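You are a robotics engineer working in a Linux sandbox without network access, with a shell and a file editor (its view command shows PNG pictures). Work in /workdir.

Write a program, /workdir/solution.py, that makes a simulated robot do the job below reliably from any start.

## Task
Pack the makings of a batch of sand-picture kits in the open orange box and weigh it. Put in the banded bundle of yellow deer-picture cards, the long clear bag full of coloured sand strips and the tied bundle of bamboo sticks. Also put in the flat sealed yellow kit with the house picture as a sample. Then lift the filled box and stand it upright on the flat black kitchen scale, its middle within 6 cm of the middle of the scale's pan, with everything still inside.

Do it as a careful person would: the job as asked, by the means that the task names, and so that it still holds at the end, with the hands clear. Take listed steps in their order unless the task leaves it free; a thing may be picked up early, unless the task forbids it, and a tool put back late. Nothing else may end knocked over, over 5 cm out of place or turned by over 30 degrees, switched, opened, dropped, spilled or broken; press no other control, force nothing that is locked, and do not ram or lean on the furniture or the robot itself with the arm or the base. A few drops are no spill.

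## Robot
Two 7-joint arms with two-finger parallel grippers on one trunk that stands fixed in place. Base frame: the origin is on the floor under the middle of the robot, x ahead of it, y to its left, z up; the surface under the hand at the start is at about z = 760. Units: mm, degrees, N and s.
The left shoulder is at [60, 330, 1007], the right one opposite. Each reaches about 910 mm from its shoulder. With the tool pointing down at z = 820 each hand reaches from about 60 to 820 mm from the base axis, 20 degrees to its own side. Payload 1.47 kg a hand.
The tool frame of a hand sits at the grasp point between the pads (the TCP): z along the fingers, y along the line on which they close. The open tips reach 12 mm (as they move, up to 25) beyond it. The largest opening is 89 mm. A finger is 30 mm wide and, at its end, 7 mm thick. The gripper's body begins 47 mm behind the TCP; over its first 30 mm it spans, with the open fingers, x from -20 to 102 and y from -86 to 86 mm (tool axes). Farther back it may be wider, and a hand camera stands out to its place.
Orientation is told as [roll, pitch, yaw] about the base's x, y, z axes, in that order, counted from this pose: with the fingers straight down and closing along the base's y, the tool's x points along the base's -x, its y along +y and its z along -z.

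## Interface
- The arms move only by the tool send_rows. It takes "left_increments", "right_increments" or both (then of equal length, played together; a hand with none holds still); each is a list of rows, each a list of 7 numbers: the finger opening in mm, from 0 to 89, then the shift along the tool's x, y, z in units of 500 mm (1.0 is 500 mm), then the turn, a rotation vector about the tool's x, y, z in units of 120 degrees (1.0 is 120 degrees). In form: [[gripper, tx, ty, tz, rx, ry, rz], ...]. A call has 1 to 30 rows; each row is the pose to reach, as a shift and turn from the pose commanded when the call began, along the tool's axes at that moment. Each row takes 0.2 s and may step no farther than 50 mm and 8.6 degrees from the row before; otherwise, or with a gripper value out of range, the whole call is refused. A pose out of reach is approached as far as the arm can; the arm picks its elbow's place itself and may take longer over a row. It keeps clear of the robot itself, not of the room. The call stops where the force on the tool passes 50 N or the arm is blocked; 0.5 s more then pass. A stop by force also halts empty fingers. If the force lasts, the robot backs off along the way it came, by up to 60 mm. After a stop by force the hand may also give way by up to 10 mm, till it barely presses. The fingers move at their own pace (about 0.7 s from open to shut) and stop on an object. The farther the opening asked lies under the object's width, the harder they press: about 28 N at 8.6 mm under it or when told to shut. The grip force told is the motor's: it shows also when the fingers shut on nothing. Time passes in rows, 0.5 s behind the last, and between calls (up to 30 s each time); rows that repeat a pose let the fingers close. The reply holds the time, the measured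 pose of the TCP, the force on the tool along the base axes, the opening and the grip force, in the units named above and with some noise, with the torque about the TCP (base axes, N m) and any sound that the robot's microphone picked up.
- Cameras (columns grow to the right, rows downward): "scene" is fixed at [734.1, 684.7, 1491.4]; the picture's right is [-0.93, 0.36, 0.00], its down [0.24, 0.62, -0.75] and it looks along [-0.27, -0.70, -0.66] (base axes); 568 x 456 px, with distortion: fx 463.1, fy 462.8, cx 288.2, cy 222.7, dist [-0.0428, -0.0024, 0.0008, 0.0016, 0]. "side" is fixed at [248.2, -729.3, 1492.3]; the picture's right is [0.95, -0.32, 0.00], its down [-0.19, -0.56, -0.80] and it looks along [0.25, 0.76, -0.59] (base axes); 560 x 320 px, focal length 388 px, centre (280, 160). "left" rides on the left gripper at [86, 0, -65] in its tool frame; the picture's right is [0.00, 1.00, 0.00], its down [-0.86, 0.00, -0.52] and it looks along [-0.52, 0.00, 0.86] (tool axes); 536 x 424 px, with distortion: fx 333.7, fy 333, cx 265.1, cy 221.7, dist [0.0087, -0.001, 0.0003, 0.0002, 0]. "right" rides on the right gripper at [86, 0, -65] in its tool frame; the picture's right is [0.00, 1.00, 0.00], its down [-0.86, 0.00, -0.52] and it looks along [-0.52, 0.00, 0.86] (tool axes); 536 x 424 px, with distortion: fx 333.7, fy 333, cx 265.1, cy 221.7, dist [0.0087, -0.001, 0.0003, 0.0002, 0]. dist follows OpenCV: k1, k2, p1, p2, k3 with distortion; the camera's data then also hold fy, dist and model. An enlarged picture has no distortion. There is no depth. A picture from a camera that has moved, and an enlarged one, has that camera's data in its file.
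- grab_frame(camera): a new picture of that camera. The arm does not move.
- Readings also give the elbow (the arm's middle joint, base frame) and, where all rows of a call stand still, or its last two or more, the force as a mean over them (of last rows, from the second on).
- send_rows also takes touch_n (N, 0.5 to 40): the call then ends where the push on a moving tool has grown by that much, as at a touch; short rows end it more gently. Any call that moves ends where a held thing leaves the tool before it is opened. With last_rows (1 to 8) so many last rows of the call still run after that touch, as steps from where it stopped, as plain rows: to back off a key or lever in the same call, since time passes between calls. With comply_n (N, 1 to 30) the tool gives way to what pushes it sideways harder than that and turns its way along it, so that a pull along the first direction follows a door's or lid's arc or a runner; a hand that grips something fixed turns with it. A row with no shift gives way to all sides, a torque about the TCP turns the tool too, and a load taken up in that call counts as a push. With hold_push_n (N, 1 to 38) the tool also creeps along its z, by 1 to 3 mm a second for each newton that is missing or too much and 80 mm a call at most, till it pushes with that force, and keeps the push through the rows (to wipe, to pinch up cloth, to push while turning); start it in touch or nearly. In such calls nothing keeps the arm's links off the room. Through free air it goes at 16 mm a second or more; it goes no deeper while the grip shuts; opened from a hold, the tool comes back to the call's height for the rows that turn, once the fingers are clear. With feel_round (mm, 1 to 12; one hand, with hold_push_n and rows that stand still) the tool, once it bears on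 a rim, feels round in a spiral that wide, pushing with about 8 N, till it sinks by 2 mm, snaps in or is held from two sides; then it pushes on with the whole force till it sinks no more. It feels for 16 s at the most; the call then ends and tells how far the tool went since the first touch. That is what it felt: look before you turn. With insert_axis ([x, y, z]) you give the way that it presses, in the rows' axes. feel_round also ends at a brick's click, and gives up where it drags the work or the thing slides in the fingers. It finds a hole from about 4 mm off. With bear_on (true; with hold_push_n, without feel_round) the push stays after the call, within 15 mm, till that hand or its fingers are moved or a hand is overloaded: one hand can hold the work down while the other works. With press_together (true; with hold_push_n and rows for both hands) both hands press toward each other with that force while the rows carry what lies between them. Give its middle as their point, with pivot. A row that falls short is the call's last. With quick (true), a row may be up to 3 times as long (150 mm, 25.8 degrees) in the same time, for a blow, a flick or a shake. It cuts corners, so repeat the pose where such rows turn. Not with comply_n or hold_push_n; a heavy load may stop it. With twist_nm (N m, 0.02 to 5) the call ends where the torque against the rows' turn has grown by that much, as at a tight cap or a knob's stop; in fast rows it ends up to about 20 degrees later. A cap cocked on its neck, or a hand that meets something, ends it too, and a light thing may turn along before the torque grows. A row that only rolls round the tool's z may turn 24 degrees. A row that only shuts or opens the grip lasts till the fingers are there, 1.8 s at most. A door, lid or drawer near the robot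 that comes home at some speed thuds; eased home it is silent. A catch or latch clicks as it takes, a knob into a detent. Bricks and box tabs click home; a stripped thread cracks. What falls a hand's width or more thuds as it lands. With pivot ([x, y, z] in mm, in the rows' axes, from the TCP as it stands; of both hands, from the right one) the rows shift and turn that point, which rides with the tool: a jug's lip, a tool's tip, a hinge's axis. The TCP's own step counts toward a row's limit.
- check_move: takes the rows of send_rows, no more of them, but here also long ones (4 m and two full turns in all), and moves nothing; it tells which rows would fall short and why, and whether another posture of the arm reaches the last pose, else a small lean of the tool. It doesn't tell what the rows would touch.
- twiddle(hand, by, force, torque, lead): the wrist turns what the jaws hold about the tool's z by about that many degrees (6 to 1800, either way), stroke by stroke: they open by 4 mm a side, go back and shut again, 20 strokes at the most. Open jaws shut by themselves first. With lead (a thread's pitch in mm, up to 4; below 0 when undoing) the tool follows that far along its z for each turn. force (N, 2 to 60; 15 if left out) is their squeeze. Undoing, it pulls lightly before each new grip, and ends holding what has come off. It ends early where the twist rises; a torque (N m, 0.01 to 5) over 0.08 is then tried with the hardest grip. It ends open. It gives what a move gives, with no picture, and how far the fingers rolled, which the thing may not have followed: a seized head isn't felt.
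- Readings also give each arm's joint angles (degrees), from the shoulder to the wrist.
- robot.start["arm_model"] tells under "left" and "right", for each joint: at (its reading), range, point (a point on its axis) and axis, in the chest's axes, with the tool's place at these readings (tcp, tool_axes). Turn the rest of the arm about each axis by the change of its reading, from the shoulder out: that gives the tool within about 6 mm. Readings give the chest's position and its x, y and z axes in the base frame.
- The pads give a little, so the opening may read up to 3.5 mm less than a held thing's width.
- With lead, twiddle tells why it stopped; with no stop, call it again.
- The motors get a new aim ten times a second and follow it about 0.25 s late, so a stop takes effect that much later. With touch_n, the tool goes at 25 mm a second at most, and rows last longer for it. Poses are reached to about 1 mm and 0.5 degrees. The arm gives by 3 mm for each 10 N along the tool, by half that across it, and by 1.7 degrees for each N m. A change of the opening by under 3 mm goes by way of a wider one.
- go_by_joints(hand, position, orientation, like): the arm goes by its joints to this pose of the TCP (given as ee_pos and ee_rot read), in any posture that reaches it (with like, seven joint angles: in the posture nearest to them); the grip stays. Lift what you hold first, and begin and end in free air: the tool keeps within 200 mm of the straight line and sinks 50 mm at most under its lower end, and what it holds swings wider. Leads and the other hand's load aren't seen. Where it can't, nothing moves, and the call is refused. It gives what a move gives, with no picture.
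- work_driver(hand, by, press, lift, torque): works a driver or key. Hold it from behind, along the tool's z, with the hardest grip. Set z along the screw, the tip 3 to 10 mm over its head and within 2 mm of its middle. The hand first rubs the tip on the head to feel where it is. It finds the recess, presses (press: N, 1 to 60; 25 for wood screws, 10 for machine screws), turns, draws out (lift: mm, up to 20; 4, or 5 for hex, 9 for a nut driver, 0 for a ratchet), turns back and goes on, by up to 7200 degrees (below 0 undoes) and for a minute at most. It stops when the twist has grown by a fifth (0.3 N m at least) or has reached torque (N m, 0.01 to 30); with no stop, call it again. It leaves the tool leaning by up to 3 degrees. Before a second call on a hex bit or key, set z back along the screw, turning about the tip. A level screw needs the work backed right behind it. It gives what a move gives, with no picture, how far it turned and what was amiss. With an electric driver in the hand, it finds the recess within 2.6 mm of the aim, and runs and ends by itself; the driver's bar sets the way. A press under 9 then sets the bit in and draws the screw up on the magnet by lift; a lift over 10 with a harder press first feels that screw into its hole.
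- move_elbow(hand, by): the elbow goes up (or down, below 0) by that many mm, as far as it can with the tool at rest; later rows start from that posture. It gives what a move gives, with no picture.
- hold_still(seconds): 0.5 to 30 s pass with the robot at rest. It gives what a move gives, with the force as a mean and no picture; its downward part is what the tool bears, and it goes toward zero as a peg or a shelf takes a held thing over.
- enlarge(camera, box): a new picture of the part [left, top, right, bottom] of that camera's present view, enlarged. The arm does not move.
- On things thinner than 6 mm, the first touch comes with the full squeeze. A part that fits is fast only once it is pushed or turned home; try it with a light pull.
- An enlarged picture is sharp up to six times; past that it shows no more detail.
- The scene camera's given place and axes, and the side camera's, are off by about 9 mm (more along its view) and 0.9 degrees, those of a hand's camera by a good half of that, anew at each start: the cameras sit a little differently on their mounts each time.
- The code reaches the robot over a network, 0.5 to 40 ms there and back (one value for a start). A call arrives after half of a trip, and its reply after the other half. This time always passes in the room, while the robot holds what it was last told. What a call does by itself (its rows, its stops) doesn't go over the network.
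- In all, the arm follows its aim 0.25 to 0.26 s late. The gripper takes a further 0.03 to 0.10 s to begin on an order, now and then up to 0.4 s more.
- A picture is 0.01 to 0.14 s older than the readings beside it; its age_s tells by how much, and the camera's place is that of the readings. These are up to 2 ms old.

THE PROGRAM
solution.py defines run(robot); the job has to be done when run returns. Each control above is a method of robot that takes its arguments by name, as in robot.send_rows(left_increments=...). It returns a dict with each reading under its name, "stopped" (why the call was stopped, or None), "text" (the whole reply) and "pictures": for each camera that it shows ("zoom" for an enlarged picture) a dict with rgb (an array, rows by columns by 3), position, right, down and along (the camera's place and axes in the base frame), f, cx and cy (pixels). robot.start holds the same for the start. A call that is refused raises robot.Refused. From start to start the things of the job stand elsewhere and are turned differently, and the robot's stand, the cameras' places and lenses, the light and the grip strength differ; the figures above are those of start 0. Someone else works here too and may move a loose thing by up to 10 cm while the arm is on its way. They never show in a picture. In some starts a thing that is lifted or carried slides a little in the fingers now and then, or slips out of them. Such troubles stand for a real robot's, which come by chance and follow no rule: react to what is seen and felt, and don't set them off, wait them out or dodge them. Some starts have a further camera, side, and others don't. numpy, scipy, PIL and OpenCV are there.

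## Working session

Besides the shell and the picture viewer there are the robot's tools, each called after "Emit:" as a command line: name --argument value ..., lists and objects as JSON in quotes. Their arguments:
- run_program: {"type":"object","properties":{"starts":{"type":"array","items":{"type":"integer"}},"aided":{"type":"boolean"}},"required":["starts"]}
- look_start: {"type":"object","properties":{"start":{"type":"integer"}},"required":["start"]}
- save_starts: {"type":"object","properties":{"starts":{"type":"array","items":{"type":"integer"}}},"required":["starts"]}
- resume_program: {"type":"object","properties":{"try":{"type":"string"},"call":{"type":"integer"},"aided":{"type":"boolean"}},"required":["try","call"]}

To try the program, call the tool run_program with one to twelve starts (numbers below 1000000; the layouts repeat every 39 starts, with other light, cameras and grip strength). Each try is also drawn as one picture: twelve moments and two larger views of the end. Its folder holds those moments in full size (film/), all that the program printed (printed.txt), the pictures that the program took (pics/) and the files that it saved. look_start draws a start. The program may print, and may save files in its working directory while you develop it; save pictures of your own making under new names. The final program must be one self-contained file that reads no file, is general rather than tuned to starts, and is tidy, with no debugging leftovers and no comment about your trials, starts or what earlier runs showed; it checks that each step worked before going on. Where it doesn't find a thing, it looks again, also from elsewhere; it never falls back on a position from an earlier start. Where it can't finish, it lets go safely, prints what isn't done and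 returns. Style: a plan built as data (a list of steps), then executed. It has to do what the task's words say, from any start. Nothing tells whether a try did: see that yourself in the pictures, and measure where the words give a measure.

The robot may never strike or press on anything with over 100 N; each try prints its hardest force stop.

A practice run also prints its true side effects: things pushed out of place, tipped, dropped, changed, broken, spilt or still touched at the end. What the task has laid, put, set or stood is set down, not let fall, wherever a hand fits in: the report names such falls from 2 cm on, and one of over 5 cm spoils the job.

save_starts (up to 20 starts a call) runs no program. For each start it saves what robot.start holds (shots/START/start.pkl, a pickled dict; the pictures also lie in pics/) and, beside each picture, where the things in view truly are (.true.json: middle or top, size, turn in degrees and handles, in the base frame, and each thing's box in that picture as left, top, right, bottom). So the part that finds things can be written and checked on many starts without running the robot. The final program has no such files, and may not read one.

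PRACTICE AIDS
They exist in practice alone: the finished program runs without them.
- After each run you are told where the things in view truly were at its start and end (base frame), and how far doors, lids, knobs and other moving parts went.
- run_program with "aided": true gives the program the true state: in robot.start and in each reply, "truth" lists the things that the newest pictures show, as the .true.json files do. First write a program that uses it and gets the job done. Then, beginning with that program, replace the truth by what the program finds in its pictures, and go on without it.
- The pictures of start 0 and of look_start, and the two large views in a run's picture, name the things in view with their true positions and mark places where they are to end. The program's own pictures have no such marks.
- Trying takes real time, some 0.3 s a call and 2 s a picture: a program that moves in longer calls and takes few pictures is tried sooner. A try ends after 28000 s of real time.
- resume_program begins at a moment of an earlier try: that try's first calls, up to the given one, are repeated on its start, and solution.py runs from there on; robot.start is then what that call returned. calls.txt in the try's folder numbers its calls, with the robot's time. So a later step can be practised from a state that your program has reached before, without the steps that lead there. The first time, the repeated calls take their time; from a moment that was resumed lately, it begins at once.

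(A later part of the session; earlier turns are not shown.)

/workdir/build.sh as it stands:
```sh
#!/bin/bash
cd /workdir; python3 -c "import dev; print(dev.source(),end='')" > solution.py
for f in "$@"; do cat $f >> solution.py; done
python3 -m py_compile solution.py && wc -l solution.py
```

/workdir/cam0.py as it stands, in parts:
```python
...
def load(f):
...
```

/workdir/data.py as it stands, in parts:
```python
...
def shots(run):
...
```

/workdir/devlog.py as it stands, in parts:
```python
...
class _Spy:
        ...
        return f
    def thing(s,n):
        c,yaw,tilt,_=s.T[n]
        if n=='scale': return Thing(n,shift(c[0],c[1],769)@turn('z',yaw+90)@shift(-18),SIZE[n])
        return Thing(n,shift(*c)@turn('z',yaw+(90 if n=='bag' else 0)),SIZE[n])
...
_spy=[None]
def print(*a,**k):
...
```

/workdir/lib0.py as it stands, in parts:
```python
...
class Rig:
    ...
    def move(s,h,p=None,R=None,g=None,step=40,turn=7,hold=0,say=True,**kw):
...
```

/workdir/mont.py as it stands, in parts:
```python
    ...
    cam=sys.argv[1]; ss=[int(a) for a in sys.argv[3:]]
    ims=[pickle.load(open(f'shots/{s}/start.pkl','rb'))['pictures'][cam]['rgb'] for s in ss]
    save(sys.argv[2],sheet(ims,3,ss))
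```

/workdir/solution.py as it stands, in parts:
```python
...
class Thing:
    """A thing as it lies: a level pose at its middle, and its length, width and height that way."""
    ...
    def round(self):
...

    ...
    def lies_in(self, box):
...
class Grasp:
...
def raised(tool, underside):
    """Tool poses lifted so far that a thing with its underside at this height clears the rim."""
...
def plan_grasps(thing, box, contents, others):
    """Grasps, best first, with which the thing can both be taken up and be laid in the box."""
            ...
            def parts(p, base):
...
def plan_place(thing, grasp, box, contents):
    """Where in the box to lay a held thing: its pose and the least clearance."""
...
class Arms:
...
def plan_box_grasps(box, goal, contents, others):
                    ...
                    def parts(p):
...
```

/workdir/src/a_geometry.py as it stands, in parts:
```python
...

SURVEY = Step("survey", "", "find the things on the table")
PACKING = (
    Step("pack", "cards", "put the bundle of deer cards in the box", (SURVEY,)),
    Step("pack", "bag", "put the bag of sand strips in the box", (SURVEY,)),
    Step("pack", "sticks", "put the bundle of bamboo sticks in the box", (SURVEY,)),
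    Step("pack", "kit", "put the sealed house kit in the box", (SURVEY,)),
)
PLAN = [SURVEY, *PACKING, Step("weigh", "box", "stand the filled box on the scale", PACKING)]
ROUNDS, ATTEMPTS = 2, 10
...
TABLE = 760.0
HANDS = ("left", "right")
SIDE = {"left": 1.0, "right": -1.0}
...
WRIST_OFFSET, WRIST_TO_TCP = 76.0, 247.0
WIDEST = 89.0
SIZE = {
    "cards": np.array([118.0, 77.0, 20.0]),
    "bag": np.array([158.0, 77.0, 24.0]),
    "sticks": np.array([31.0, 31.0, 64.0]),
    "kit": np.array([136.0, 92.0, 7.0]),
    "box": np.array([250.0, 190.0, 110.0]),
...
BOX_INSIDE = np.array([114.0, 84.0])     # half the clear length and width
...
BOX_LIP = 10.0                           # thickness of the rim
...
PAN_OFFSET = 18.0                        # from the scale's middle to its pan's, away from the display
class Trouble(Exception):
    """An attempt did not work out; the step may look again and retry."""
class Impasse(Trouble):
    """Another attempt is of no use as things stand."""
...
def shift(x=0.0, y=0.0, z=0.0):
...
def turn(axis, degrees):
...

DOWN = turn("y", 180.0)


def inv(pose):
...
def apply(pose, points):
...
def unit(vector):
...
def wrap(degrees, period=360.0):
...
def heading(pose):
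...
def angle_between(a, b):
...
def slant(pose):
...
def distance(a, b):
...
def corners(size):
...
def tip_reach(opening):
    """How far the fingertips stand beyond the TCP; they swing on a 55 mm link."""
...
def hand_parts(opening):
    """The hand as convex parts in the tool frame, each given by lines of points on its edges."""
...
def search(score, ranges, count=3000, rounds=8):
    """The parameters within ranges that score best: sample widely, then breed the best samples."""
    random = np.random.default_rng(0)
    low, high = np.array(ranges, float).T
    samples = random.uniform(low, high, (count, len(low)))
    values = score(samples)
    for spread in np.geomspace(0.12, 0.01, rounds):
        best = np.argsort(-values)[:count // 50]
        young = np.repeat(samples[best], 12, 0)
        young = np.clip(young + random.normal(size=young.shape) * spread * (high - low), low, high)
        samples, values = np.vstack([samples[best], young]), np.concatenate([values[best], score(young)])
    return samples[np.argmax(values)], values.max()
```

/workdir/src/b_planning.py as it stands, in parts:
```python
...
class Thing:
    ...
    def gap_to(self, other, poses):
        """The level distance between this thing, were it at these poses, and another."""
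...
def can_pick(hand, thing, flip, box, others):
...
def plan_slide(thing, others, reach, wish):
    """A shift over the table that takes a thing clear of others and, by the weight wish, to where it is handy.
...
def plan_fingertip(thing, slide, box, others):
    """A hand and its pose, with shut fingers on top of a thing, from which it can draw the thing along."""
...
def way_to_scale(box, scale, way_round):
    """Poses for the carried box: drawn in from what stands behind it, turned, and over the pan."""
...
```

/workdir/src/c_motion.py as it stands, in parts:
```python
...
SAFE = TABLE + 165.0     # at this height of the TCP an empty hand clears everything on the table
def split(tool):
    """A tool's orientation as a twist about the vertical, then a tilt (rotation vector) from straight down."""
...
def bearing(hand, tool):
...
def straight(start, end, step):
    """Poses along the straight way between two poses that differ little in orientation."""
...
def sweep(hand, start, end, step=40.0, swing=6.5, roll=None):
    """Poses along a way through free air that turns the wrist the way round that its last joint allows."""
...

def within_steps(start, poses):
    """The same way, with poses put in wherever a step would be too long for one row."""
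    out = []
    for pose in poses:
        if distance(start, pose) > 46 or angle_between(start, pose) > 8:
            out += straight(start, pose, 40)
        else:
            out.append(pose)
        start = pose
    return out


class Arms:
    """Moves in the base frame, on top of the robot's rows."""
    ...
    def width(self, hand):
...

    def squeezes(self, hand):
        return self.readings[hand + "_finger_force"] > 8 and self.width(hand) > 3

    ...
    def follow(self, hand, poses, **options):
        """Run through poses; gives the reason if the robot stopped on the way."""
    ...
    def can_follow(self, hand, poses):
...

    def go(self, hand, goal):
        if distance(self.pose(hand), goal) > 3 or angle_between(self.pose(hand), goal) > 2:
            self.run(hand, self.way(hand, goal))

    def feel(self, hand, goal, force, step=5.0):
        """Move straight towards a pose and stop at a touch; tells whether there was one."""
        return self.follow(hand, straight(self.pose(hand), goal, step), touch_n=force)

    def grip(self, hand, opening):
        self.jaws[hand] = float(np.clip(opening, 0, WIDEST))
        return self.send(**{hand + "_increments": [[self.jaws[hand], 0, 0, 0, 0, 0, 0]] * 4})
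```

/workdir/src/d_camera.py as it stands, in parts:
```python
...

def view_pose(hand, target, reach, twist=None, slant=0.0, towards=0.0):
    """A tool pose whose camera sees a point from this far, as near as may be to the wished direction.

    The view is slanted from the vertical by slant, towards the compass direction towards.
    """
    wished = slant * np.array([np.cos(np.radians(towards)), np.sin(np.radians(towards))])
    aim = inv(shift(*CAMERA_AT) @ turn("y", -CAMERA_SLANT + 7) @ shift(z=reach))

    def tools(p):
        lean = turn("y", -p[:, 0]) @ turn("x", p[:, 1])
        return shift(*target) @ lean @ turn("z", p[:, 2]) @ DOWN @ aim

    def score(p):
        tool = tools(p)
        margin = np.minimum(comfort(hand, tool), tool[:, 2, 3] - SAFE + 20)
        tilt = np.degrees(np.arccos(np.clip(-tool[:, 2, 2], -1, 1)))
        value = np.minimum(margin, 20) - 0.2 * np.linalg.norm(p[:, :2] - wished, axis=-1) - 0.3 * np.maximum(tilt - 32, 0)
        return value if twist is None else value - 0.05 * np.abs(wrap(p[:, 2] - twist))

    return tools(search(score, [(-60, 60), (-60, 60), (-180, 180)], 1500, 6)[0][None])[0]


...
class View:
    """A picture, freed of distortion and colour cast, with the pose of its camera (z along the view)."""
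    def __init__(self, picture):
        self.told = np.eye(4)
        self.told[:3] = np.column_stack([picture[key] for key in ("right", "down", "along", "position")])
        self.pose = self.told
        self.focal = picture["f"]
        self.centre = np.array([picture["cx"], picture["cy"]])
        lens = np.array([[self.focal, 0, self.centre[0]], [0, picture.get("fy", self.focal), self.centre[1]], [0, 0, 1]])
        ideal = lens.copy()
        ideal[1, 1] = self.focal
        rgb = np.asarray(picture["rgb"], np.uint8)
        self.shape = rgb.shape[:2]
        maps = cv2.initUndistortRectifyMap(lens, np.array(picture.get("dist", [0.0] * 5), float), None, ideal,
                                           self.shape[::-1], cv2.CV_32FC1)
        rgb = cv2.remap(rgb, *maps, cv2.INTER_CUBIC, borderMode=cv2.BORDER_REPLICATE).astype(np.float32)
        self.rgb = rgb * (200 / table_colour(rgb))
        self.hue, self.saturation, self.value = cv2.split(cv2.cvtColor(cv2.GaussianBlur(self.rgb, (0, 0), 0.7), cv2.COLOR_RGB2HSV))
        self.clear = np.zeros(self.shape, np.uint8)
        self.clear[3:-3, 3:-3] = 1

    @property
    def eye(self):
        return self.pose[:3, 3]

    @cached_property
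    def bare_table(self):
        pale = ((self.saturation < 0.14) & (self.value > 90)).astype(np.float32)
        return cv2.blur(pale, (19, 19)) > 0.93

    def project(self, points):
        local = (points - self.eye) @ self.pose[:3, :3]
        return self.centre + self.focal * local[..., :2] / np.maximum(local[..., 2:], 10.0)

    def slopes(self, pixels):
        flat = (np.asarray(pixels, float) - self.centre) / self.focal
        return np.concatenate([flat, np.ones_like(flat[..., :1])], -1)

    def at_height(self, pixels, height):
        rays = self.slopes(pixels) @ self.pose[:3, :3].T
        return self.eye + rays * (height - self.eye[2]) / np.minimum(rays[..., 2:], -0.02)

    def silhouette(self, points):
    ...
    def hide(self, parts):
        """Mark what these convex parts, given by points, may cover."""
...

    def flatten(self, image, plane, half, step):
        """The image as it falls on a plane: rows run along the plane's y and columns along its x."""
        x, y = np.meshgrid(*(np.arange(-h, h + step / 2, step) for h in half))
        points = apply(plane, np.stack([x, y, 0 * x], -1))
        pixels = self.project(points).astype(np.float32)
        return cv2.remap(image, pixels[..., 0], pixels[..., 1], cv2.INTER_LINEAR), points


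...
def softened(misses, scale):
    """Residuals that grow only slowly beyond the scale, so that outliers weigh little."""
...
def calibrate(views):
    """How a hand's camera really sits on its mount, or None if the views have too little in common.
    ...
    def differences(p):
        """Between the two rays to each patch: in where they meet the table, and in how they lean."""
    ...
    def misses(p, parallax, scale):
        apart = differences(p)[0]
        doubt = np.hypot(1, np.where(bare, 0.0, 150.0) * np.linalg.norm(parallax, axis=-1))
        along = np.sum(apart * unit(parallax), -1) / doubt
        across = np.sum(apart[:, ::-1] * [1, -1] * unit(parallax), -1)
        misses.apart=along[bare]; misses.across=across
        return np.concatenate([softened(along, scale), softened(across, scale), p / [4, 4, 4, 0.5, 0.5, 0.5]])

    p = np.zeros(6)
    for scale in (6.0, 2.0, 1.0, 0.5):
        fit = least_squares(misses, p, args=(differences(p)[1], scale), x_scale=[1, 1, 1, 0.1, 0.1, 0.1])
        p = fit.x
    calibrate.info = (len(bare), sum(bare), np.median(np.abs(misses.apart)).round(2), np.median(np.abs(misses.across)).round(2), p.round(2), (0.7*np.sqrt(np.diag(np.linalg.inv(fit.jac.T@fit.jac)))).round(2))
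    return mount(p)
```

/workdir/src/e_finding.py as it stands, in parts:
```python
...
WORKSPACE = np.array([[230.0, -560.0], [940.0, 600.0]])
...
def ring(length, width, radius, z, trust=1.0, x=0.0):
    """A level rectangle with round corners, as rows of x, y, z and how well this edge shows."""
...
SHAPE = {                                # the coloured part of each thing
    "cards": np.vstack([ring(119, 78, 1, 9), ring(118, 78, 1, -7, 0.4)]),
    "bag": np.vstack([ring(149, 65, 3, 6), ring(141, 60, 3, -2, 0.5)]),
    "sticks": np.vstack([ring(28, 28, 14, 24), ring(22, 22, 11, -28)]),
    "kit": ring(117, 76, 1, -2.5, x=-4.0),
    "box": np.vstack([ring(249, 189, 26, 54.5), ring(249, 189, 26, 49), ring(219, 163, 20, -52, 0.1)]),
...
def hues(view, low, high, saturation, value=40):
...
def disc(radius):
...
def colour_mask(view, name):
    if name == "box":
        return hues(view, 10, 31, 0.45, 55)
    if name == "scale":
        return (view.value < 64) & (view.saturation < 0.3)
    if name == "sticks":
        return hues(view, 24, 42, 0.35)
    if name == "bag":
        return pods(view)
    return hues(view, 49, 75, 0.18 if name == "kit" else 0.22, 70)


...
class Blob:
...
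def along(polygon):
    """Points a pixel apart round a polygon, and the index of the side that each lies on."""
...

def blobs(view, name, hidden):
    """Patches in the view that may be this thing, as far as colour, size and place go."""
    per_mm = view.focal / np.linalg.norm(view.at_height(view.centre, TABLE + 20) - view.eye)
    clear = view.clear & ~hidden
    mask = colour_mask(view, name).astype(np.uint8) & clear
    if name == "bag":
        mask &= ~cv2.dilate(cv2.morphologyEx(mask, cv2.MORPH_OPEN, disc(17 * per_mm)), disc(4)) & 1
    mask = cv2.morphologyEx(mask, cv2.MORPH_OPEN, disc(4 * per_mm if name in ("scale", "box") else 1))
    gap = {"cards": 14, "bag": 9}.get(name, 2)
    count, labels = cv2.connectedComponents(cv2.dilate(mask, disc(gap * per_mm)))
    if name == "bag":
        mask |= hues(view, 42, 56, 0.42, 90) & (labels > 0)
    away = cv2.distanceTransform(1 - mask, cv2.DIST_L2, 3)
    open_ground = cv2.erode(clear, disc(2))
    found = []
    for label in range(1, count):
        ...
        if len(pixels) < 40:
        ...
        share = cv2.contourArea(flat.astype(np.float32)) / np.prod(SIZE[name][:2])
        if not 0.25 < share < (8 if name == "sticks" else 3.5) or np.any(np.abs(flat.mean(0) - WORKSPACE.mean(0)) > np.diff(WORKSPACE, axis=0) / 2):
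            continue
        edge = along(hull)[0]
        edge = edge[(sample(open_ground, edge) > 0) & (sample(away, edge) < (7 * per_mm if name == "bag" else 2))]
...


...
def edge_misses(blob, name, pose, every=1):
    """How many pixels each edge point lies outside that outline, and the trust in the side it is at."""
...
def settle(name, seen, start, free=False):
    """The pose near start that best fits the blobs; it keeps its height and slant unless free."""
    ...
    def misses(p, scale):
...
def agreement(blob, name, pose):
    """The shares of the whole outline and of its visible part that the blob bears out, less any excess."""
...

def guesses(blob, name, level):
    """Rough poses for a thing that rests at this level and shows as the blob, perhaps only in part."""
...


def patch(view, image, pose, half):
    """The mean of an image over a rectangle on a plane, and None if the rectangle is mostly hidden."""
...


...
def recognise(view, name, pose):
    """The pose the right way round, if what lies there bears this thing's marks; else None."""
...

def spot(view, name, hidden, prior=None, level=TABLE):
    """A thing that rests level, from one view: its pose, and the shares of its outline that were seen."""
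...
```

View /workdir/v/a.png

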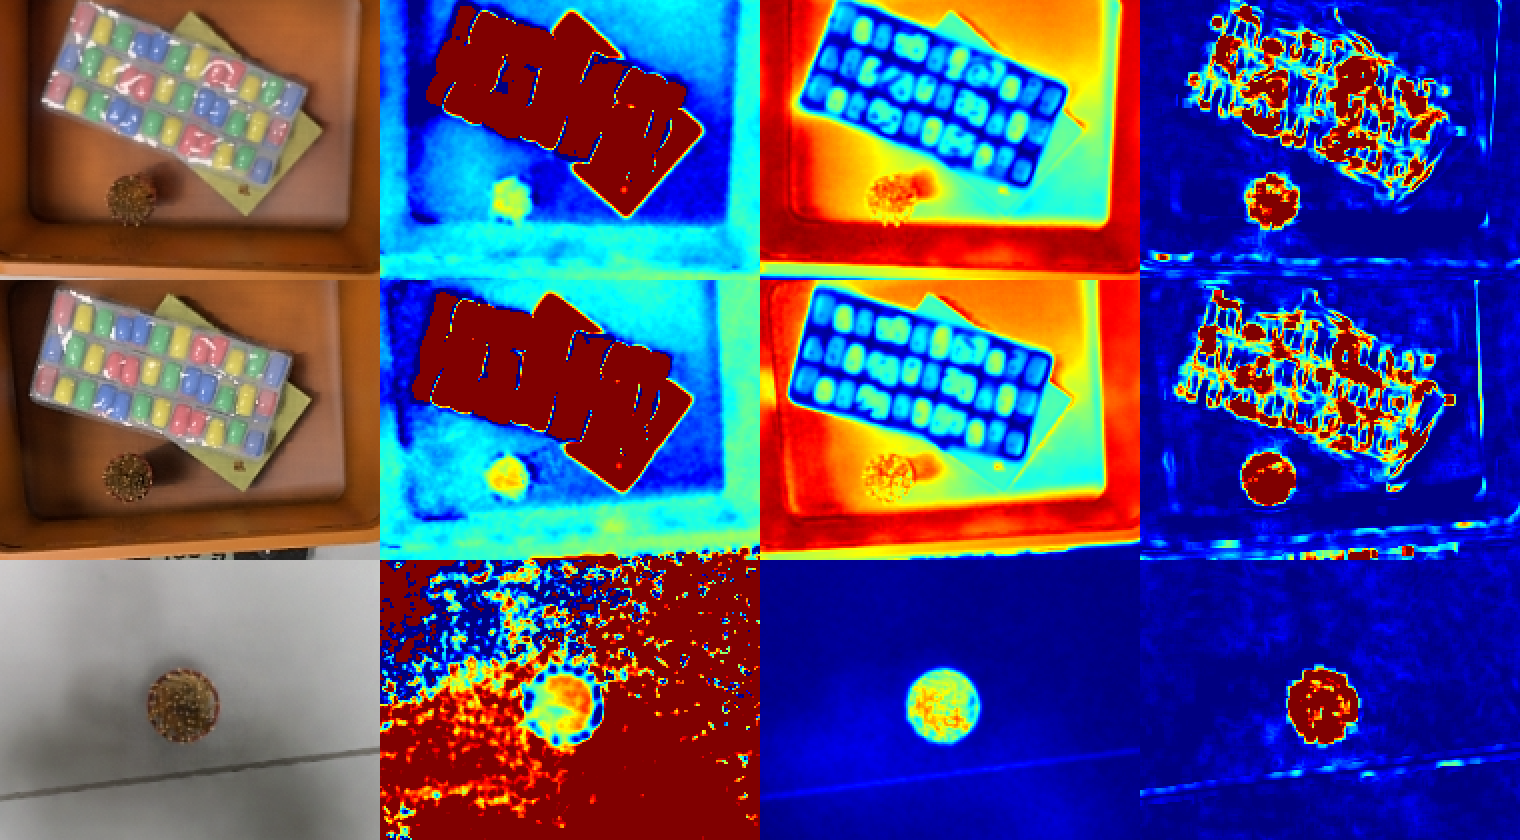

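```bash
cd /workdir && python3 - <<'E'
s=open('src/d_camera.py').read()
s=s.replace("def view_pose(hand, target, reach, twist=None, slant=0.0, towards=0.0):","def view_pose(hand, target, reach, twist=None, lean=0.0, towards=0.0):")
s=s.replace("The view is slanted from the vertical by slant, towards the compass direction towards.","The line of sight leans from the vertical by lean, towards the heading towards.")
s=s.replace("wished = slant * np.array","wished = lean * np.array")
s=s.replace('''        lean = turn("y", -p[:, 0]) @ turn("x", p[:, 1])
        return shift(*target) @ lean @ turn("z", p[:, 2]) @ DOWN @ aim''','''        return shift(*target) @ turn("y", -p[:, 0]) @ turn("x", p[:, 1]) @ turn("z", p[:, 2]) @ DOWN @ aim''')
s=s.replace('''        tilt = np.degrees(np.arccos(np.clip(-tool[:, 2, 2], -1, 1)))
''','').replace("np.maximum(tilt - 32, 0)","np.maximum(slant(tool) - 32, 0)")
s=s.replace('''        self.clear[3:-3, 3:-3] = 1
''','''        self.clear[3:-3, 3:-3] = 1
        self.box = self.opening = np.zeros(self.shape, np.uint8)
''')
s=s.replace('''    def project(self, points):''','''    @cached_property
    def speckled(self):
        """Where the picture has fine light and dark marks, as neither a plain face nor an edge has."""
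        grey = cv2.GaussianBlur(self.rgb[..., 1], (0, 0), 0.5)
        marks = np.minimum(*(cv2.blur(cv2.morphologyEx(grey, kind, disc(2)), (5, 5))
                             for kind in (cv2.MORPH_TOPHAT, cv2.MORPH_BLACKHAT)))
        return marks > 1.0 + 2 * np.median(marks)

    def project(self, points):''')
s=s.replace('''    def flatten(self, image''','''    def mark_box(self, box):
        """Note where the box and its opening are in the picture."""
        self.box = cv2.dilate(self.silhouette(apply(box.pose, SHAPE["box"][:, :3])), disc(3))
        self.opening = self.silhouette(apply(box.pose, ring(*2 * BOX_INSIDE - 4, 18, box.size[2] / 2)[:, :3]))

    def flatten(self, image''')
s=s.replace("        misses.apart=along[bare]; misses.across=across\n","")
s=s.replace('''        fit = least_squares(misses, p, args=(differences(p)[1], scale), x_scale=[1, 1, 1, 0.1, 0.1, 0.1])
        p = fit.x
''','''        p = least_squares(misses, p, args=(differences(p)[1], scale), x_scale=[1, 1, 1, 0.1, 0.1, 0.1]).x
''')
a=s.index("    calibrate.info"); s=s[:a]+"    return mount(p)\n"
open('src/d_camera.py','w').write(s)

s=open('src/e_finding.py').read()
s=s.replace('''        return hues(view, 24, 42, 0.35)
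''','''        return np.where(view.box, hues(view, 15, 45, 0.45, 20) & view.speckled, hues(view, 24, 42, 0.35))
''')
a=s.index("def blobs("); b=s.index("    if name == \"bag\":\n        mask &= ")
s=s[:a]+'''def blobs(view, name, inside=False):
    """Patches in the view, inside the box or outside it, that by colour, size and place may be this thing."""
    per_mm = view.focal / np.linalg.norm(view.at_height(view.centre, TABLE + 20) - view.eye)
    clear = view.clear if name == "box" else view.clear & (view.opening if inside else ~view.box)
    mask = colour_mask(view, name).astype(np.uint8) & clear
'''+s[b:]
s=s.replace('''    mask = cv2.morphologyEx(mask, cv2.MORPH_OPEN, disc(4 * per_mm if name in ("scale", "box") else 1))
''','''    solid = name in ("scale", "box") or (name == "sticks" and inside)
    mask = cv2.morphologyEx(mask, cv2.MORPH_OPEN, disc(4 * per_mm if solid else 1))
''')
s=s.replace('''        if not 0.25 < share < (8 if name == "sticks" else 3.5) or np.any(np.abs(flat.mean(0) - WORKSPACE.mean(0)) > np.diff(WORKSPACE, axis=0) / 2):
            continue
''','''        at_hand = np.all((WORKSPACE[0] < flat.mean(0)) & (flat.mean(0) < WORKSPACE[1]))
        if not (at_hand and 0.2 < share < (8 if name == "sticks" else 3.5)):
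            continue
''')
a=s.index("def guesses(")
b=s.index("def patch(")
s=s[:a]+'''def guesses(blob, name, height):
    """Rough poses for a level thing with its middle at this height that shows as the blob, perhaps in part."""
    if name == "sticks":
        flat = blob.view.at_height(blob.hull, height)
        return [shift(*(flat.min(0) + flat.max(0)) / 2)]
    flat = blob.view.at_height(blob.edge, height + SIZE[name][2] * 0.35)[:, :2]
    middle, extent, angle = cv2.minAreaRect(flat.astype(np.float32))
    poses = []
    for quarter in (0, 1):
        spare = (np.ptp(SHAPE[name][:, :2], axis=0) - np.roll(extent, quarter)) / 2
        offsets = [[0.0] if abs(s) < 6 else [-s, s] for s in spare]
        poses += [shift(*middle, height) @ turn("z", angle + 90 * quarter) @ shift(x, y) for x, y in product(*offsets)]
    return sorted(poses, key=lambda pose: np.mean(np.abs(softened(edge_misses(blob, name, pose)[0], 5.0))))


'''+s[b:]
a=s.index("def spot(")
s=s[:a]+'''def spot(view, name, prior=None):
    """A thing that lies on the table, or as at the prior pose, from one view.

    Gives its pose and the shares of its whole and of its visible outline that were seen.
    """
    best = (None, 0.0, 0.0)
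    for blob in blobs(view, name):
        for start in ([] if prior is None else [prior]) + guesses(blob, name, TABLE + SIZE[name][2] / 2)[:3]:
            pose = settle(name, [blob], start)
            whole, visible = agreement(blob, name, pose)
            if visible > 0.4 and whole > best[1] + 0.05:
                pose = recognise(view, name, pose)
                best = best if pose is None else (pose, whole, visible)
            if visible > 0.85:
                break
    return best


def meeting_point(seen):
    """The point nearest to the lines of sight through the middles of the blobs."""
    rays = [unit(blob.view.pose[:3, :3] @ blob.view.slopes(along(blob.hull)[0].mean(0))) for blob in seen]
    across = [np.eye(3) - np.outer(ray, ray) for ray in rays]
    return np.linalg.solve(sum(across) + 1e-6 * np.eye(3), sum(a @ blob.view.eye for a, blob in zip(across, seen)))


def resolve(views, name, near, inside):
    """How a thing near a point lies, whichever way that is, from views from several sides.

    Gives its pose, the share of its visible outline that was seen, and whether it bears the thing's marks.
    """
    seen = [min(found, key=lambda blob: np.linalg.norm(blob.hull.mean(0) - blob.view.project(near)))
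            for found in (blobs(view, name, inside) for view in views) if found]
    if len(seen) < 2:
        return None, 0.0, False
    middle = meeting_point(seen)
    middle[2] = np.clip(middle[2], TABLE + SIZE[name].min() / 2, TABLE + 130)
    _, extent, angle = cv2.minAreaRect(seen[0].view.at_height(seen[0].hull, middle[2])[:, :2].astype(np.float32))
    lengthwise = shift(*middle) @ turn("z", angle + 90 * (extent[1] > extent[0]))
    if name == "sticks":
        starts = [lengthwise @ turn("y", tilt) for tilt in (0, 90, -90)]
    else:
        starts = guesses(seen[0], name, middle[2])[:2] + [lengthwise @ turn("x", tilt) for tilt in (45, -45)]
        starts += [lengthwise @ turn("z", quarter) @ turn("y", tilt) for quarter in (0, 90) for tilt in (40, -40)]

    def borne_out(pose):
        return np.mean([agreement(blob, name, pose)[1] for blob in seen])

    pose = max((settle(name, seen, start, free=True) for start in starts), key=borne_out)
    if pose[2, 2] < 0:
        pose = pose @ turn("x", 180)
    if slant(pose) < (12 if name == "sticks" else 4):
        resting = TABLE + SIZE[name][2] / 2
        height = resting if pose[2, 3] < resting + 6 else pose[2, 3]
        pose = settle(name, seen, shift(*pose[:2, 3], height) @ turn("z", heading(pose)))
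    marked = [way for way in (recognise(blob.view, name, pose) for blob in seen) if way is not None]
    return (marked or [pose])[0], borne_out(pose), bool(marked)


def area_in_box(view, name):
    """How many square mm of the thing's colour show in the box."""
    mask = colour_mask(view, name).astype(np.uint8) & view.opening & view.clear
    mask = cv2.morphologyEx(mask, cv2.MORPH_OPEN, disc(2))
    return mask.sum() * ((view.eye[2] - TABLE - 30) / view.focal) ** 2
'''
open('src/e_finding.py','w').write(s)

s=open('src/c_motion.py').read()
s=s.replace('''    def squeezes(self, hand):''','''    def parts(self, hand):
        """The hand and the forearm as convex parts in the base frame; the fingers come first."""
        tool = self.pose(hand)
        joints = [apply(tool, np.array([[0, 0, -WRIST_TO_TCP]]))[0], self.readings[hand + "_elbow"]]
        forearm = np.vstack([corners(np.full(3, 130.0)) + joint for joint in joints])
        return [apply(tool, part) for part in hand_parts(self.width(hand))] + [forearm]

    def squeezes(self, hand):''')
a=s.index("    def go(self"); b=s.index("    def feel(")
s=s[:a]+'''    def rise(self, hand):
        """Draw an empty hand straight up out of whatever it is in; it opens with its next move."""
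        here = self.pose(hand)
        if here[2, 3] < SAFE - 25:
            self.follow(hand, straight(here, shift(z=SAFE - here[2, 3]) @ here, 16))
        self.jaws[hand] = WIDEST

    def go(self, hand, goal):
        """Take an empty hand to a pose in free air."""
        if abs(self.readings[hand + "_joint angles"][2]) > 75:
            self.park(hand)
        if distance(self.pose(hand), goal) > 3 or angle_between(self.pose(hand), goal) > 2:
            self.run(hand, self.way(hand, goal))

    def park(self, hand):
        """Take an empty hand aside, with its elbow up."""
        position, yaw = [330.0, SIDE[hand] * 480, 1080.0], SIDE[hand] * 60
        goal = shift(*position) @ turn("z", yaw) @ DOWN
        if self.pose(hand)[2, 3] < TABLE + 260:
            self.follow(hand, self.way(hand, goal))
        if distance(self.pose(hand), goal) > 5 or abs(self.readings[hand + "_joint angles"][2]) > 40:
            try:
                self.readings.update(self.robot.go_by_joints(hand=hand, position=position, orientation=[0, 0, yaw], like=AT_EASE))
            except self.robot.Refused:
                self.follow(hand, self.way(hand, goal))

'''+s[b:]
s=s.replace('''on the table

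''','''on the table
AT_EASE = [-29, -20, 0, 120, 0, 80, -149]

''',1)
s=s.replace('''def within_steps(''','''def chain(hand, tools, **pace):
    """Poses along a way through several tool poses."""
    return [pose for start, end in zip(tools, tools[1:]) for pose in sweep(hand, start, end, **pace)]


def within_steps(''')
s=s.replace('''    def grip(self, hand, opening):''','''    def lower(self, hand, goal, beyond, force):
        """Let a hand down to a pose, or by beyond past it, until it touches; gives its height over that pose."""
        if self.pose(hand)[2, 3] > goal[2, 3] + 10:
            self.feel(hand, shift(z=8) @ goal, force + 0.5)
        if self.pose(hand)[2, 3] < goal[2, 3] + 11:
            self.feel(hand, shift(z=-beyond) @ goal, force, 2.0)
        return self.pose(hand)[2, 3] - goal[2, 3]

    def grip(self, hand, opening):''')
open('src/c_motion.py','w').write(s)

s=open('src/a_geometry.py').read()
s=s.replace("    random = np.random.default_rng(0)\n","").replace("random.uniform","RANDOM.uniform").replace("random.normal","RANDOM.normal")
s=s.replace('''DOWN = turn("y", 180.0)
''','''DOWN = turn("y", 180.0)
RANDOM = np.random.default_rng(0)
''')
open('src/a_geometry.py','w').write(s)
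E
cat > src/f_scout.py <<'E'
# ---------------------------------------------------------------- keeping track of the things

ITEMS = tuple(step.thing for step in PACKING)
SURVEY_VIEWS = [                         # for the left hand: x, y, reach, twist, lean, towards
    (720, 280, 520, 40, 15, 0), (640, 40, 560, 85, 10, 0), (430, 90, 420, 150, 0, 0),
    (470, 330, 450, 220, 22, 90), (560, 150, 480, 290, 18, -60),
]
SEARCH_SPOTS = [(430, 200), (430, -200), (430, 0), (680, 320), (680, -350), (430, 440), (430, -440), (860, 150), (860, -150)]


def other_hand(hand):
    return HANDS[1 - HANDS.index(hand)]


def nearer_hand(point):
    return "left" if point[1] > 0 else "right"


class Scout:
    """Looks with the hands' cameras and remembers where the things are."""

    def __init__(self, robot, arms):
        self.robot, self.arms = robot, arms
        self.mounts = {hand: np.eye(4) for hand in HANDS}
        self.things = {}                             # those whose place is known
        self.packed = set()
        self.last_near = {}                          # where to look first for the others
        self.shown = dict.fromkeys(ITEMS, 0.0)       # the area of each colour in the box when last seen

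    def contents(self):
        return [thing for name, thing in self.things.items() if name in self.packed]

    def loose(self, *but):
        return [thing for name, thing in self.things.items() if name not in self.packed and name not in but]

    def record(self, thing):
        """Remember a thing's place; what is in the box goes with the box."""
        if thing.name == "box":
            self.shift_contents(thing)
        self.things[thing.name] = thing
        self.last_near[thing.name] = thing.middle

    def shift_contents(self, box):
        if self.packed:
            turned = box.frame if abs(wrap(heading(box.frame) - heading(self.box_frame))) < 90 else box.frame @ turn("z", 180)
            for thing in self.contents():
                self.record(thing.moved(turned @ inv(self.box_frame)))
        self.box_frame = box.frame

    def carry_box(self, motion):
        """Remember that the box was taken elsewhere, however far it was turned."""
        for thing in self.contents() + [self.things["box"]]:
            self.things[thing.name] = thing.moved(motion)
        self.box_frame = self.things["box"].frame

    def forget(self, name, near=None):
        self.things.pop(name, None)
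        if near is not None:
            self.last_near[name] = near

    def picture(self, hand):
        view = View(self.robot.grab_frame(camera=hand)["pictures"][hand])
        view.pose = view.told @ self.mounts[hand]
        view.hide(self.arms.parts(hand)[:4] + self.arms.parts(other_hand(hand)))
        if "box" in self.things:
            view.mark_box(self.things["box"])
        return view

    def look_at(self, hand, point, reach, twist=None, lean=0.0, towards=0.0):
        pose = view_pose(hand, point, reach, twist, lean, towards)
        if distance(pose, self.arms.pose(other_hand(hand))) < 330:
            self.arms.park(other_hand(hand))
        self.arms.go(hand, pose)
        return self.picture(hand)

    def sight(self, view, name, least=0.6):
        """A thing as this view shows it, if it shows enough of it."""
        known = self.things.get(name)
        pose, whole, visible = spot(view, name, known and known.frame)
        return Thing(name, pose) if visible > least and whole > least - 0.2 else None

    def survey(self):
        """Look the table over with both hands, which also shows how their cameras sit."""
        views = []
        for hand in HANDS:
            side = SIDE[hand]
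            self.arms.park(other_hand(hand))
            self.arms.park(hand)
            taken = [self.look_at(hand, (x, side * y, TABLE), reach, side * twist, lean, side * towards)
                     for x, y, reach, twist, lean, towards in SURVEY_VIEWS]
            mount = calibrate(taken)
            if mount is None:
                raise Trouble(f"the {hand} camera's pictures do not match each other")
            self.mounts[hand] = mount
            for view in taken:
                view.pose = view.told @ mount
            views += taken
        for name in ("box", "scale") + ITEMS:
            pose, whole, _ = max((spot(view, name) for view in views), key=lambda found: found[1])
            if whole > 0.7:
                self.record(Thing(name, pose))
            elif name not in ITEMS:
                self.find(name)
            for view in views if name == "box" else []:
                view.mark_box(self.things["box"])

    def inspect(self, hand, name, reach, twist=None):
        """Look at a thing from close by, until it is in the middle of the view and stays there."""
        for _ in range(4):
            known = self.things[name]
            view = self.look_at(hand, known.middle, reach, twist)
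            seen = self.sight(view, name)
            if seen is None:
                self.forget(name)
                raise Trouble(f"the {name} is not seen where it was")
            self.record(seen)
            if distance(seen.pose, known.pose) < 12:
                return view
        raise Trouble(f"the {name} does not come to rest")

    def notice(self, view, names):
        """Bring up to date those of the named things that a view shows well."""
        for name in names:
            seen = self.sight(view, name, 0.85)
            if seen:
                self.record(seen)

    def look_into_box(self, hand):
        if "box" not in self.things:
            self.find("box")
        view = self.inspect(hand, "box", 390)
        view.mark_box(self.things["box"])
        return view

    def examine(self, name, near, inside=False):
        """Look at what may be a thing from three sides."""
        hand, lean = nearer_hand(near), 14 if inside else 24
        reach = 440 if name in ("box", "scale") else 330
        out = bearing(hand, shift(*near))
        views = [self.look_at(hand, near, reach, out + 180, *side) for side in ((0, 0), (lean, out + 60), (lean, out - 60))]
        return resolve(views, name, near, inside)

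    def find_in_box(self, name):
        """The thing, if more of its colour shows in the box than before."""
        view = self.look_into_box(nearer_hand(self.last_near["box"]))
        if area_in_box(view, name) < self.shown[name] + 0.15 * np.prod(SIZE[name][:2]):
            return None
        found = blobs(view, name, inside=True)
        if not found:
            return None
        blob = max(found, key=lambda blob: cv2.contourArea(blob.hull.astype(np.float32)))
        rough = guesses(blob, name, self.things["box"].bottom + 30)[0]
        pose, borne_out, _ = self.examine(name, rough[:3, 3], inside=True)
        return Thing(name, pose if borne_out > 0.25 else rough)

    def find_outside(self, name):
        """The thing, searched for where it was last and then all over the table."""
        start = self.last_near.get(name, HANDY)[:2]
        tried = [thing.middle for thing in self.loose(name, "box", "scale") if thing.name != "sticks"] if name != "sticks" else []
        for x, y in [start] + sorted(SEARCH_SPOTS, key=lambda place: np.linalg.norm(place - start)):
            view = self.look_at(nearer_hand((x, y)), (x, y, TABLE), 520 if name in ("box", "scale") else 450)
            places = [view.at_height(blob.hull, TABLE + SIZE[name][2] / 2).mean(0) for blob in blobs(view, name)]
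            for place in sorted(places, key=lambda place: np.linalg.norm(place[:2] - start)):
                if all(np.linalg.norm(place[:2] - old[:2]) > 15 for old in tried):
                    tried.append(place)
                    pose, borne_out, marked = self.examine(name, place)
                    if marked and borne_out > 0.5:
                        return Thing(name, pose)
        return None

    def find(self, name):
        """Search for a thing whose place is not known."""
        thing = (self.find_in_box(name) if name in ITEMS else None) or self.find_outside(name)
        if thing is None:
            raise Impasse(f"the {name} is nowhere to be seen")
        self.record(thing)
        if name in ITEMS and thing.lies_in(self.things["box"]):
            self.packed.add(name)

    def post(self, hand):
        """Station a hand aside to watch the box; gives the box as it shows from there."""
        view = self.look_at(hand, self.things["box"].middle, 580, None, 48, -SIDE[hand] * 62)
        return self.sight(view, "box", 0.45)

    def box_has_moved(self, hand, before):
        """Have the watching hand look again, and follow the box if it stands elsewhere than before."""
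        box, now = self.things["box"], self.sight(self.picture(hand), "box", 0.45)
        if now is None:
            return False, before
        old, slack = (before, 5) if before else (box, 10)
        twist = wrap(heading(now.pose) - heading(old.pose), 180)
        if distance(now.pose, old.pose) < slack and abs(twist) < 3:
            return False, before
        self.record(Thing("box", shift(*(now.middle - old.middle)) @ box.pose @ turn("z", twist)))
        return True, now

    def stays_put(self, hand, thing):
        """Whether a hand that hovers over a thing sees it where it was."""
        pose = spot(self.picture(hand), thing.name, thing.frame)[0]
        if pose is None:
            return False
        twist = 0 if thing.name == "sticks" else wrap(heading(pose) - heading(thing.frame), 180)
        return distance(pose, thing.frame) < 6 and abs(twist) < 4
E
cat > src/g_job.py <<'E'
# ---------------------------------------------------------------- the job

class Job:
    """The actions of the plan. Each one checks its work, and raises Trouble where that did not come off."""

    def __init__(self, robot):
        self.robot = robot
        self.arms = Arms(robot)
        self.scout = Scout(robot, self.arms)
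        self.finished = set()
        self.load = None         # for what is held: its name, and the tool's poses where it was taken and above

    def is_done(self, step):
        return step.thing in self.scout.packed if step.action == "pack" else step in self.finished

    def attempt(self, step):
        for _ in range(ATTEMPTS):
            try:
                getattr(self, step.action)(step.thing)
                self.finished.add(step)
                print("Done:", step.words)
                return
            except (Trouble, self.robot.Refused) as trouble:
                print(f"Trying to {step.words}: {trouble}")
                self.let_go()
                if isinstance(trouble, Impasse) or not all(map(self.is_done, step.needs)):
                    return

    def let_go(self):
        """Set down whatever is held where it was taken from, and draw both hands up."""
        arms = self.arms
        for hand in HANDS:
            if self.load and arms.squeezes(hand):
                _, home, above = self.load
                if distance(arms.pose(hand), home) > 5:
                    arms.follow(hand, arms.way(hand, above, above[2, 3], step=24, swing=5))
                    arms.lower(hand, home, 6, 3.0)
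                arms.grip(hand, arms.width(hand) + 12)
            arms.rise(hand)
        if self.load:
            self.scout.forget(self.load[0])
        self.load = None

    def survey(self, _):
        self.scout.survey()

    # ---- packing

    def pack(self, name):
        scout = self.scout
        if name not in scout.things:
            scout.find(name)
            if name in scout.packed:
                return
        thing = scout.things[name]
        grasps = self.grasps(HANDS, thing)
        hand = grasps[0].hand if grasps else nearer_hand(thing.middle)
        view = scout.look_into_box(hand)
        scout.shown = {item: area_in_box(view, item) for item in ITEMS}
        watched = scout.post(other_hand(hand))
        twist = split(thing.pose @ grasps[0].tool)[0] if grasps else None
        view = scout.inspect(hand, name, 310, twist)
        scout.notice(view, [item for item in ITEMS if item != name and item not in scout.packed])
        thing = scout.things[name]
        grasp, place = self.choose_grasp(hand, thing)
        self.take(thing, grasp)
        self.lay_in(thing, grasp, place, watched)
        self.check_inside(hand, name)

    def grasps(self, hands, thing):
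        scout = self.scout
        if "box" not in scout.things:
            scout.find("box")
        return plan_grasps(hands, thing, scout.things["box"], scout.contents(), scout.loose(thing.name, "box"))

    def over(self, thing, grasp, place):
        """The tool pose that holds the thing above its place, clear of the rim."""
        return raised(place @ grasp.tool, place[2, 3] - np.abs(place[2, :3]) @ thing.size / 2)

    def choose_grasp(self, hand, thing):
        """A grasp and a place in the box between which the arm can go."""
        arms, scout = self.arms, self.scout
        for grasp in self.grasps([hand], thing):
            place = plan_place(thing, grasp, scout.things["box"], scout.contents())
            if place is not None:
                tool = thing.pose @ grasp.tool
                top = raised(tool, thing.bottom)
                tools = [top, tool, top, self.over(thing, grasp, place), place @ grasp.tool]
                if arms.can_follow(hand, arms.way(hand, top) + chain(hand, tools)):
                    return grasp, place
        if not self.grasps([other_hand(hand)], thing):
            self.make_room(thing)
        raise Trouble(f"the {hand} hand had no way with the {thing.name}")

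    def take(self, thing, grasp):
        """Close the hand on a thing, after a last look from just above it."""
        arms, hand = self.arms, grasp.hand
        tool = thing.pose @ grasp.tool
        top = raised(tool, thing.bottom)
        hover = thing.pose @ shift(z=min(thing.size[2], 38) + 20) @ grasp.tool

        def approach():
            arms.jaws[hand] = grasp.opening
            above = shift(z=max(top[2, 3] - hover[2, 3], 10)) @ hover
            arms.run(hand, arms.way(hand, above) + straight(above, hover, 22))

        approach()
        if not self.scout.stays_put(hand, thing):
            arms.rise(hand)
            self.scout.inspect(hand, thing.name, 310, split(tool)[0])
            seen = self.scout.things[thing.name]
            if distance(seen.pose, thing.pose) > 3 or not thing.round and abs(wrap(heading(seen.pose) - heading(thing.pose), 180)) > 2.5:
                raise Trouble(f"the {thing.name} has moved")
            approach()
        self.load = thing.name, tool, top
        if thing.too_wide:
            self.land_on_slab(thing, grasp)
        elif arms.feel(hand, tool, 3.0) and distance(arms.pose(hand), tool) > 5:
            raise Trouble(f"the fingers met something beside the {thing.name}")
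        arms.grip(hand, grasp.width - 16)
        if not arms.squeezes(hand) or abs(arms.width(hand) - grasp.width + 2) > 5:
            raise Trouble(f"the fingers did not close on the {thing.name} as they should")

    def land_on_slab(self, thing, grasp):
        """Feel for the kit's face with the open fingertips, and rise so that they only graze it when shut."""
        arms, hand = self.arms, grasp.hand
        growth = tip_reach(grasp.width) - tip_reach(grasp.opening)
        tool = thing.pose @ grasp.tool
        arms.feel(hand, tool @ shift(z=-4), 3.0)
        if not arms.feel(hand, tool @ shift(z=growth + 8), 2.5, 1.0):
            raise Trouble("the fingertips did not come down on the kit")
        deeper = (inv(tool) @ arms.pose(hand))[2, 3] - growth
        arms.run(hand, [tool @ shift(z=deeper)] * 2)

    def carry(self, hand, poses):
        """Move with the load, and make sure that it is still there."""
        stopped = self.arms.follow(hand, poses)
        self.check_load(hand)
        if stopped or distance(self.arms.pose(hand), poses[-1]) > 8:
            raise Trouble(f"the {hand} arm {stopped or 'fell short'}")

    def check_load(self, hand):
        if not self.arms.squeezes(hand):
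            self.scout.forget(self.load[0], self.arms.pose(hand)[:3, 3])
            raise Trouble(f"the {self.load[0]} slipped out of the fingers")

    def lay_in(self, thing, grasp, place, watched):
        """Carry the held thing over the rim, let it down until it rests, and leave it there."""
        arms, scout, hand = self.arms, self.scout, grasp.hand
        top = self.load[2]
        lift = straight(arms.pose(hand), top, 20)
        self.carry(hand, lift + sweep(hand, top, self.over(thing, grasp, place), 30, 6))
        for _ in range(5):
            moved, watched = scout.box_has_moved(other_hand(hand), watched)
            if not moved:
                spare = place[2, 3] - thing.size[2] / 2 - scout.things["box"].bottom
                high = arms.lower(hand, place @ grasp.tool, spare + 4, 2.5)
                self.check_load(hand)
                if high < 25:
                    break
            place = plan_place(thing, grasp, scout.things["box"], scout.contents())
            if place is None:
                raise Trouble(f"there is no way in for the {thing.name}")
            self.carry(hand, arms.way(hand, self.over(thing, grasp, place), top[2, 3], step=28, swing=5.5))
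        else:
            raise Trouble(f"the {thing.name} found no rest in the box")
        arms.grip(hand, grasp.release)
        self.load = None
        rests = shift(*place[:2, 3], place[2, 3] + high) @ turn("z", heading(place))
        scout.record(thing.moved(rests @ inv(thing.pose)))
        arms.rise(hand)

    def check_inside(self, hand, name):
        scout = self.scout
        scout.packed.add(name)
        try:
            view = scout.look_into_box(hand)
        finally:
            scout.packed.remove(name)
        thing = scout.things[name]
        share = patch(view, colour_mask(view, name), thing.pose @ shift(z=thing.size[2] / 2), thing.size[:2] * 0.35)
        if share is not None and share > 0.25:
            scout.packed.add(name)
            return
        scout.forget(name)
        scout.find(name)
        if name not in scout.packed:
            raise Trouble(f"the {name} did not stay in the box")

    def make_room(self, thing):
        """Draw the box nearer if the thing can be taken but not laid in; else draw the thing into the open."""
        scout = self.scout
        box, others = scout.things["box"], scout.loose(thing.name, "box")
        if not any(can_pick(hand, thing, flip, box, others) for hand, flip in product(HANDS, (0, 180))):
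            slide = plan_slide(thing, others + [box], 60, 0.15)
            hand, tool = plan_fingertip(thing, slide, box, others)
            if hand and np.linalg.norm(slide) > 8:
                return self.draw_along(hand, tool, thing, slide)
        self.draw_box()

    def draw_along(self, hand, tool, thing, slide):
        """Press a fingertip on a thing and slide it over the table; it lags behind the finger."""
        arms = self.arms
        self.scout.post(other_hand(hand))
        top = raised(tool, thing.bottom)
        arms.jaws[hand] = 0.0
        arms.run(hand, arms.way(hand, top) + straight(top, shift(z=25) @ tool, 22))
        if abs(arms.lower(hand, tool, 8, 3.0)) < 7:
            arms.follow(hand, straight(arms.pose(hand), shift(*1.3 * slide) @ arms.pose(hand), 5), hold_push_n=5)
        arms.rise(hand)

    # ---- moving the box

    def draw_box(self):
        """Slide the box over the table to where it is handier."""
        scout = self.scout
        box = scout.things["box"]
        slide = plan_slide(box, scout.loose("box"), 110, 0.5)
        if np.linalg.norm(slide) < 12 or not self.move_box([[shift(*slide) @ box.pose]]):
            raise Impasse("there is no room to work in")

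    def move_box(self, ways):
        """Take the box by a wall along one of the ways and leave it at the end; tells whether any was open."""
        arms, scout = self.arms, self.scout
        box = scout.things["box"]
        for grasp, way in plan_box_grasps(box, ways, scout.contents())[:6]:
            hand, tool = grasp.hand, box.pose @ grasp.tool
            watched = scout.post(other_hand(hand))
            hover, tools = shift(z=70) @ tool, [pose @ grasp.tool for pose in way]
            if arms.can_follow(hand, arms.way(hand, hover) + chain(hand, [hover, tool] + tools)):
                break
        else:
            return False
        arms.jaws[hand] = BOX_OPENING
        arms.run(hand, arms.way(hand, hover))
        if scout.box_has_moved(other_hand(hand), watched)[0]:
            raise Trouble("the box has moved")
        self.load = "box", tool, shift(z=BOX_LIFT) @ tool
        if arms.feel(hand, tool, 3.0) and distance(arms.pose(hand), tool) > 5:
            raise Trouble("the fingers met something at the box's wall")
        arms.grip(hand, 0)
        if not arms.squeezes(hand) or arms.width(hand) > BOX_LIP + 6:
            raise Trouble("the fingers did not close on the box's wall")
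        self.carry(hand, straight(arms.pose(hand), tools[0], 9))
        scout.carry_box(way[0] @ inv(box.pose))
        for start, end, step in zip(way, way[1:-1], tools[1:]):
            self.carry(hand, arms.way(hand, step, 0, step=20, swing=4))
            scout.carry_box(end @ inv(start))
        if len(way) > 1:
            high = arms.lower(hand, tools[-1], 6, 7.0)
            self.check_load(hand)
            if high > 8:
                raise Trouble("the box came down on something")
            scout.carry_box(way[-1] @ inv(way[-2]))
        arms.grip(hand, BOX_OPENING)
        self.load = None
        arms.run(hand, straight(arms.pose(hand), shift(z=75) @ arms.pose(hand), 14))
        arms.rise(hand)
        return True

    # ---- weighing

    def stands_on_pan(self):
        box, scale = self.scout.things["box"], self.scout.things["scale"]
        pan = scale.pose @ shift(PAN_OFFSET)
        return slant(box.frame) < 3 and abs(box.bottom - scale.top) < 8 and np.linalg.norm(box.middle[:2] - pan[:2, 3]) < 35

    def look_at_scale(self):
        """Look at the scale from the side of its display, which the box leaves free."""
        scout = self.scout
        scale = scout.things["scale"]
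        view = scout.look_at(nearer_hand(scale.middle), scale.middle, 440, None, 15, heading(scale.pose))
        seen = scout.sight(view, "scale", 0.5)
        if seen:
            scout.record(seen)
        elif scale.gap_to(scout.things["box"], scale.pose) > 0:
            scout.forget("scale")
            scout.find("scale")

    def weigh(self, _):
        scout = self.scout
        if "scale" not in scout.things:
            scout.find("scale")
        hand = nearer_hand(scout.things["scale"].middle)
        scout.look_into_box(hand)
        self.look_at_scale()
        if not self.stands_on_pan():
            box, scale = scout.things["box"], scout.things["scale"]
            if slant(box.frame) > 25:
                raise Impasse("the box has fallen over")
            if not self.move_box([way_to_scale(box, scale, way_round) for way_round in (0, 180)]):
                self.draw_box()
                raise Trouble("no hand could take the box to the scale from where it stood")
            scout.look_into_box(hand)
            self.look_at_scale()
            if not self.stands_on_pan():
                raise Trouble("the box does not stand on the middle of the pan")
        self.check_nothing_left_out(hand)

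    def check_nothing_left_out(self, hand):
        scout = self.scout
        view = scout.look_at(hand, (*(scout.things["box"].middle[:2] + HANDY) / 2, TABLE), 560)
        for name in ITEMS:
            pose, whole, _ = spot(view, name)
            if whole > 0.8:
                scout.packed.discard(name)
                scout.record(Thing(name, pose))
                raise Trouble(f"the {name} lies outside the box")


def run(robot):
    job = Job(robot)
    for _ in range(ROUNDS):
        for step in PLAN:
            if not job.is_done(step) and all(map(job.is_done, step.needs)):
                job.attempt(step)
    for hand in HANDS:
        job.arms.park(hand)
    for step in PLAN:
        if not job.is_done(step):
            print("Not done:", step.words)
E
cat > devlog2.py <<'E'
# extra dev logging
def _wrap_log(cls,name,fmt):
    old=getattr(cls,name)
    def f(self,*a,**k):
        r=old(self,*a,**k)
        try:
            s=fmt(self,a,r)
            if s: _spy[0].log.write('  ~ '+s+'\n'); _spy[0].log.flush()
        except Exception as e: _spy[0].log.write(f'  ~ logerr {name} {e}\n')
        return r
    setattr(cls,name,f)
def _th(t): return 'None' if t is None else f"{t.name}{t.middle.round(1).tolist()} h{heading(t.pose):.0f} s{slant(t.frame):.0f}"
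_wrap_log(Scout,'record',lambda s,a,r:'record '+_th(a[0]))
_wrap_log(Scout,'examine',lambda s,a,r:f"examine {a[0]} {np.round(a[1])} -> {_th(None if r[0] is None else Thing(a[0],r[0]))} {r[1]:.2f} {r[2]}")
_wrap_log(Scout,'stays_put',lambda s,a,r:f"stays_put {r}")
_wrap_log(Scout,'box_has_moved',lambda s,a,r:f"box_has_moved {r[0]} {_th(r[1])}")
_wrap_log(Scout,'post',lambda s,a,r:f"post {_th(r)}")
_wrap_log(Scout,'find_in_box',lambda s,a,r:f"find_in_box {_th(r)} shown { {k:int(v) for k,v in s.shown.items()} }")
_wrap_log(Job,'choose_grasp',lambda s,a,r:f"grasp {r[0].hand} score {r[0].score:.1f} at {r[0].tool[:3,3].round()} pitch {slant(r[0].tool):.0f} place {r[1][:3,3].round()} h{heading(r[1]):.0f} lean {slant(r[1]):.0f}")
_wrap_log(Arms,'lower',lambda s,a,r:f"lower high {r:.1f}")
_spot=spot
def spot(view,name,prior=None):
    r=_spot(view,name,prior)
    if prior is not None and _spy[0]: _spy[0].log.write(f"  ~ spot {name} {r[1]:.2f} {r[2]:.2f} {'' if r[0] is None else r[0][:3,3].round(1)}\n")
    return r
_pic=Scout.picture
def _picture(self,hand):
    v=_pic(self,hand); sh=_spy[0].shots[-1]; sh['mount']=self.mounts[hand]; sh['things']={n:t.frame for n,t in self.things.items()}
    _pk.dump(_spy[0].shots,open('shots.pkl','wb')); return v
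Scout.picture=_picture
E
sed -i "s/    def thing(s,n):/    def _thing(s,n):/" devlog.py; ./build.sh devlog.py devlog2.py; python3 -m pyflakes solution.py 2>/dev/null | head
```

```text
1756 solution.py
```

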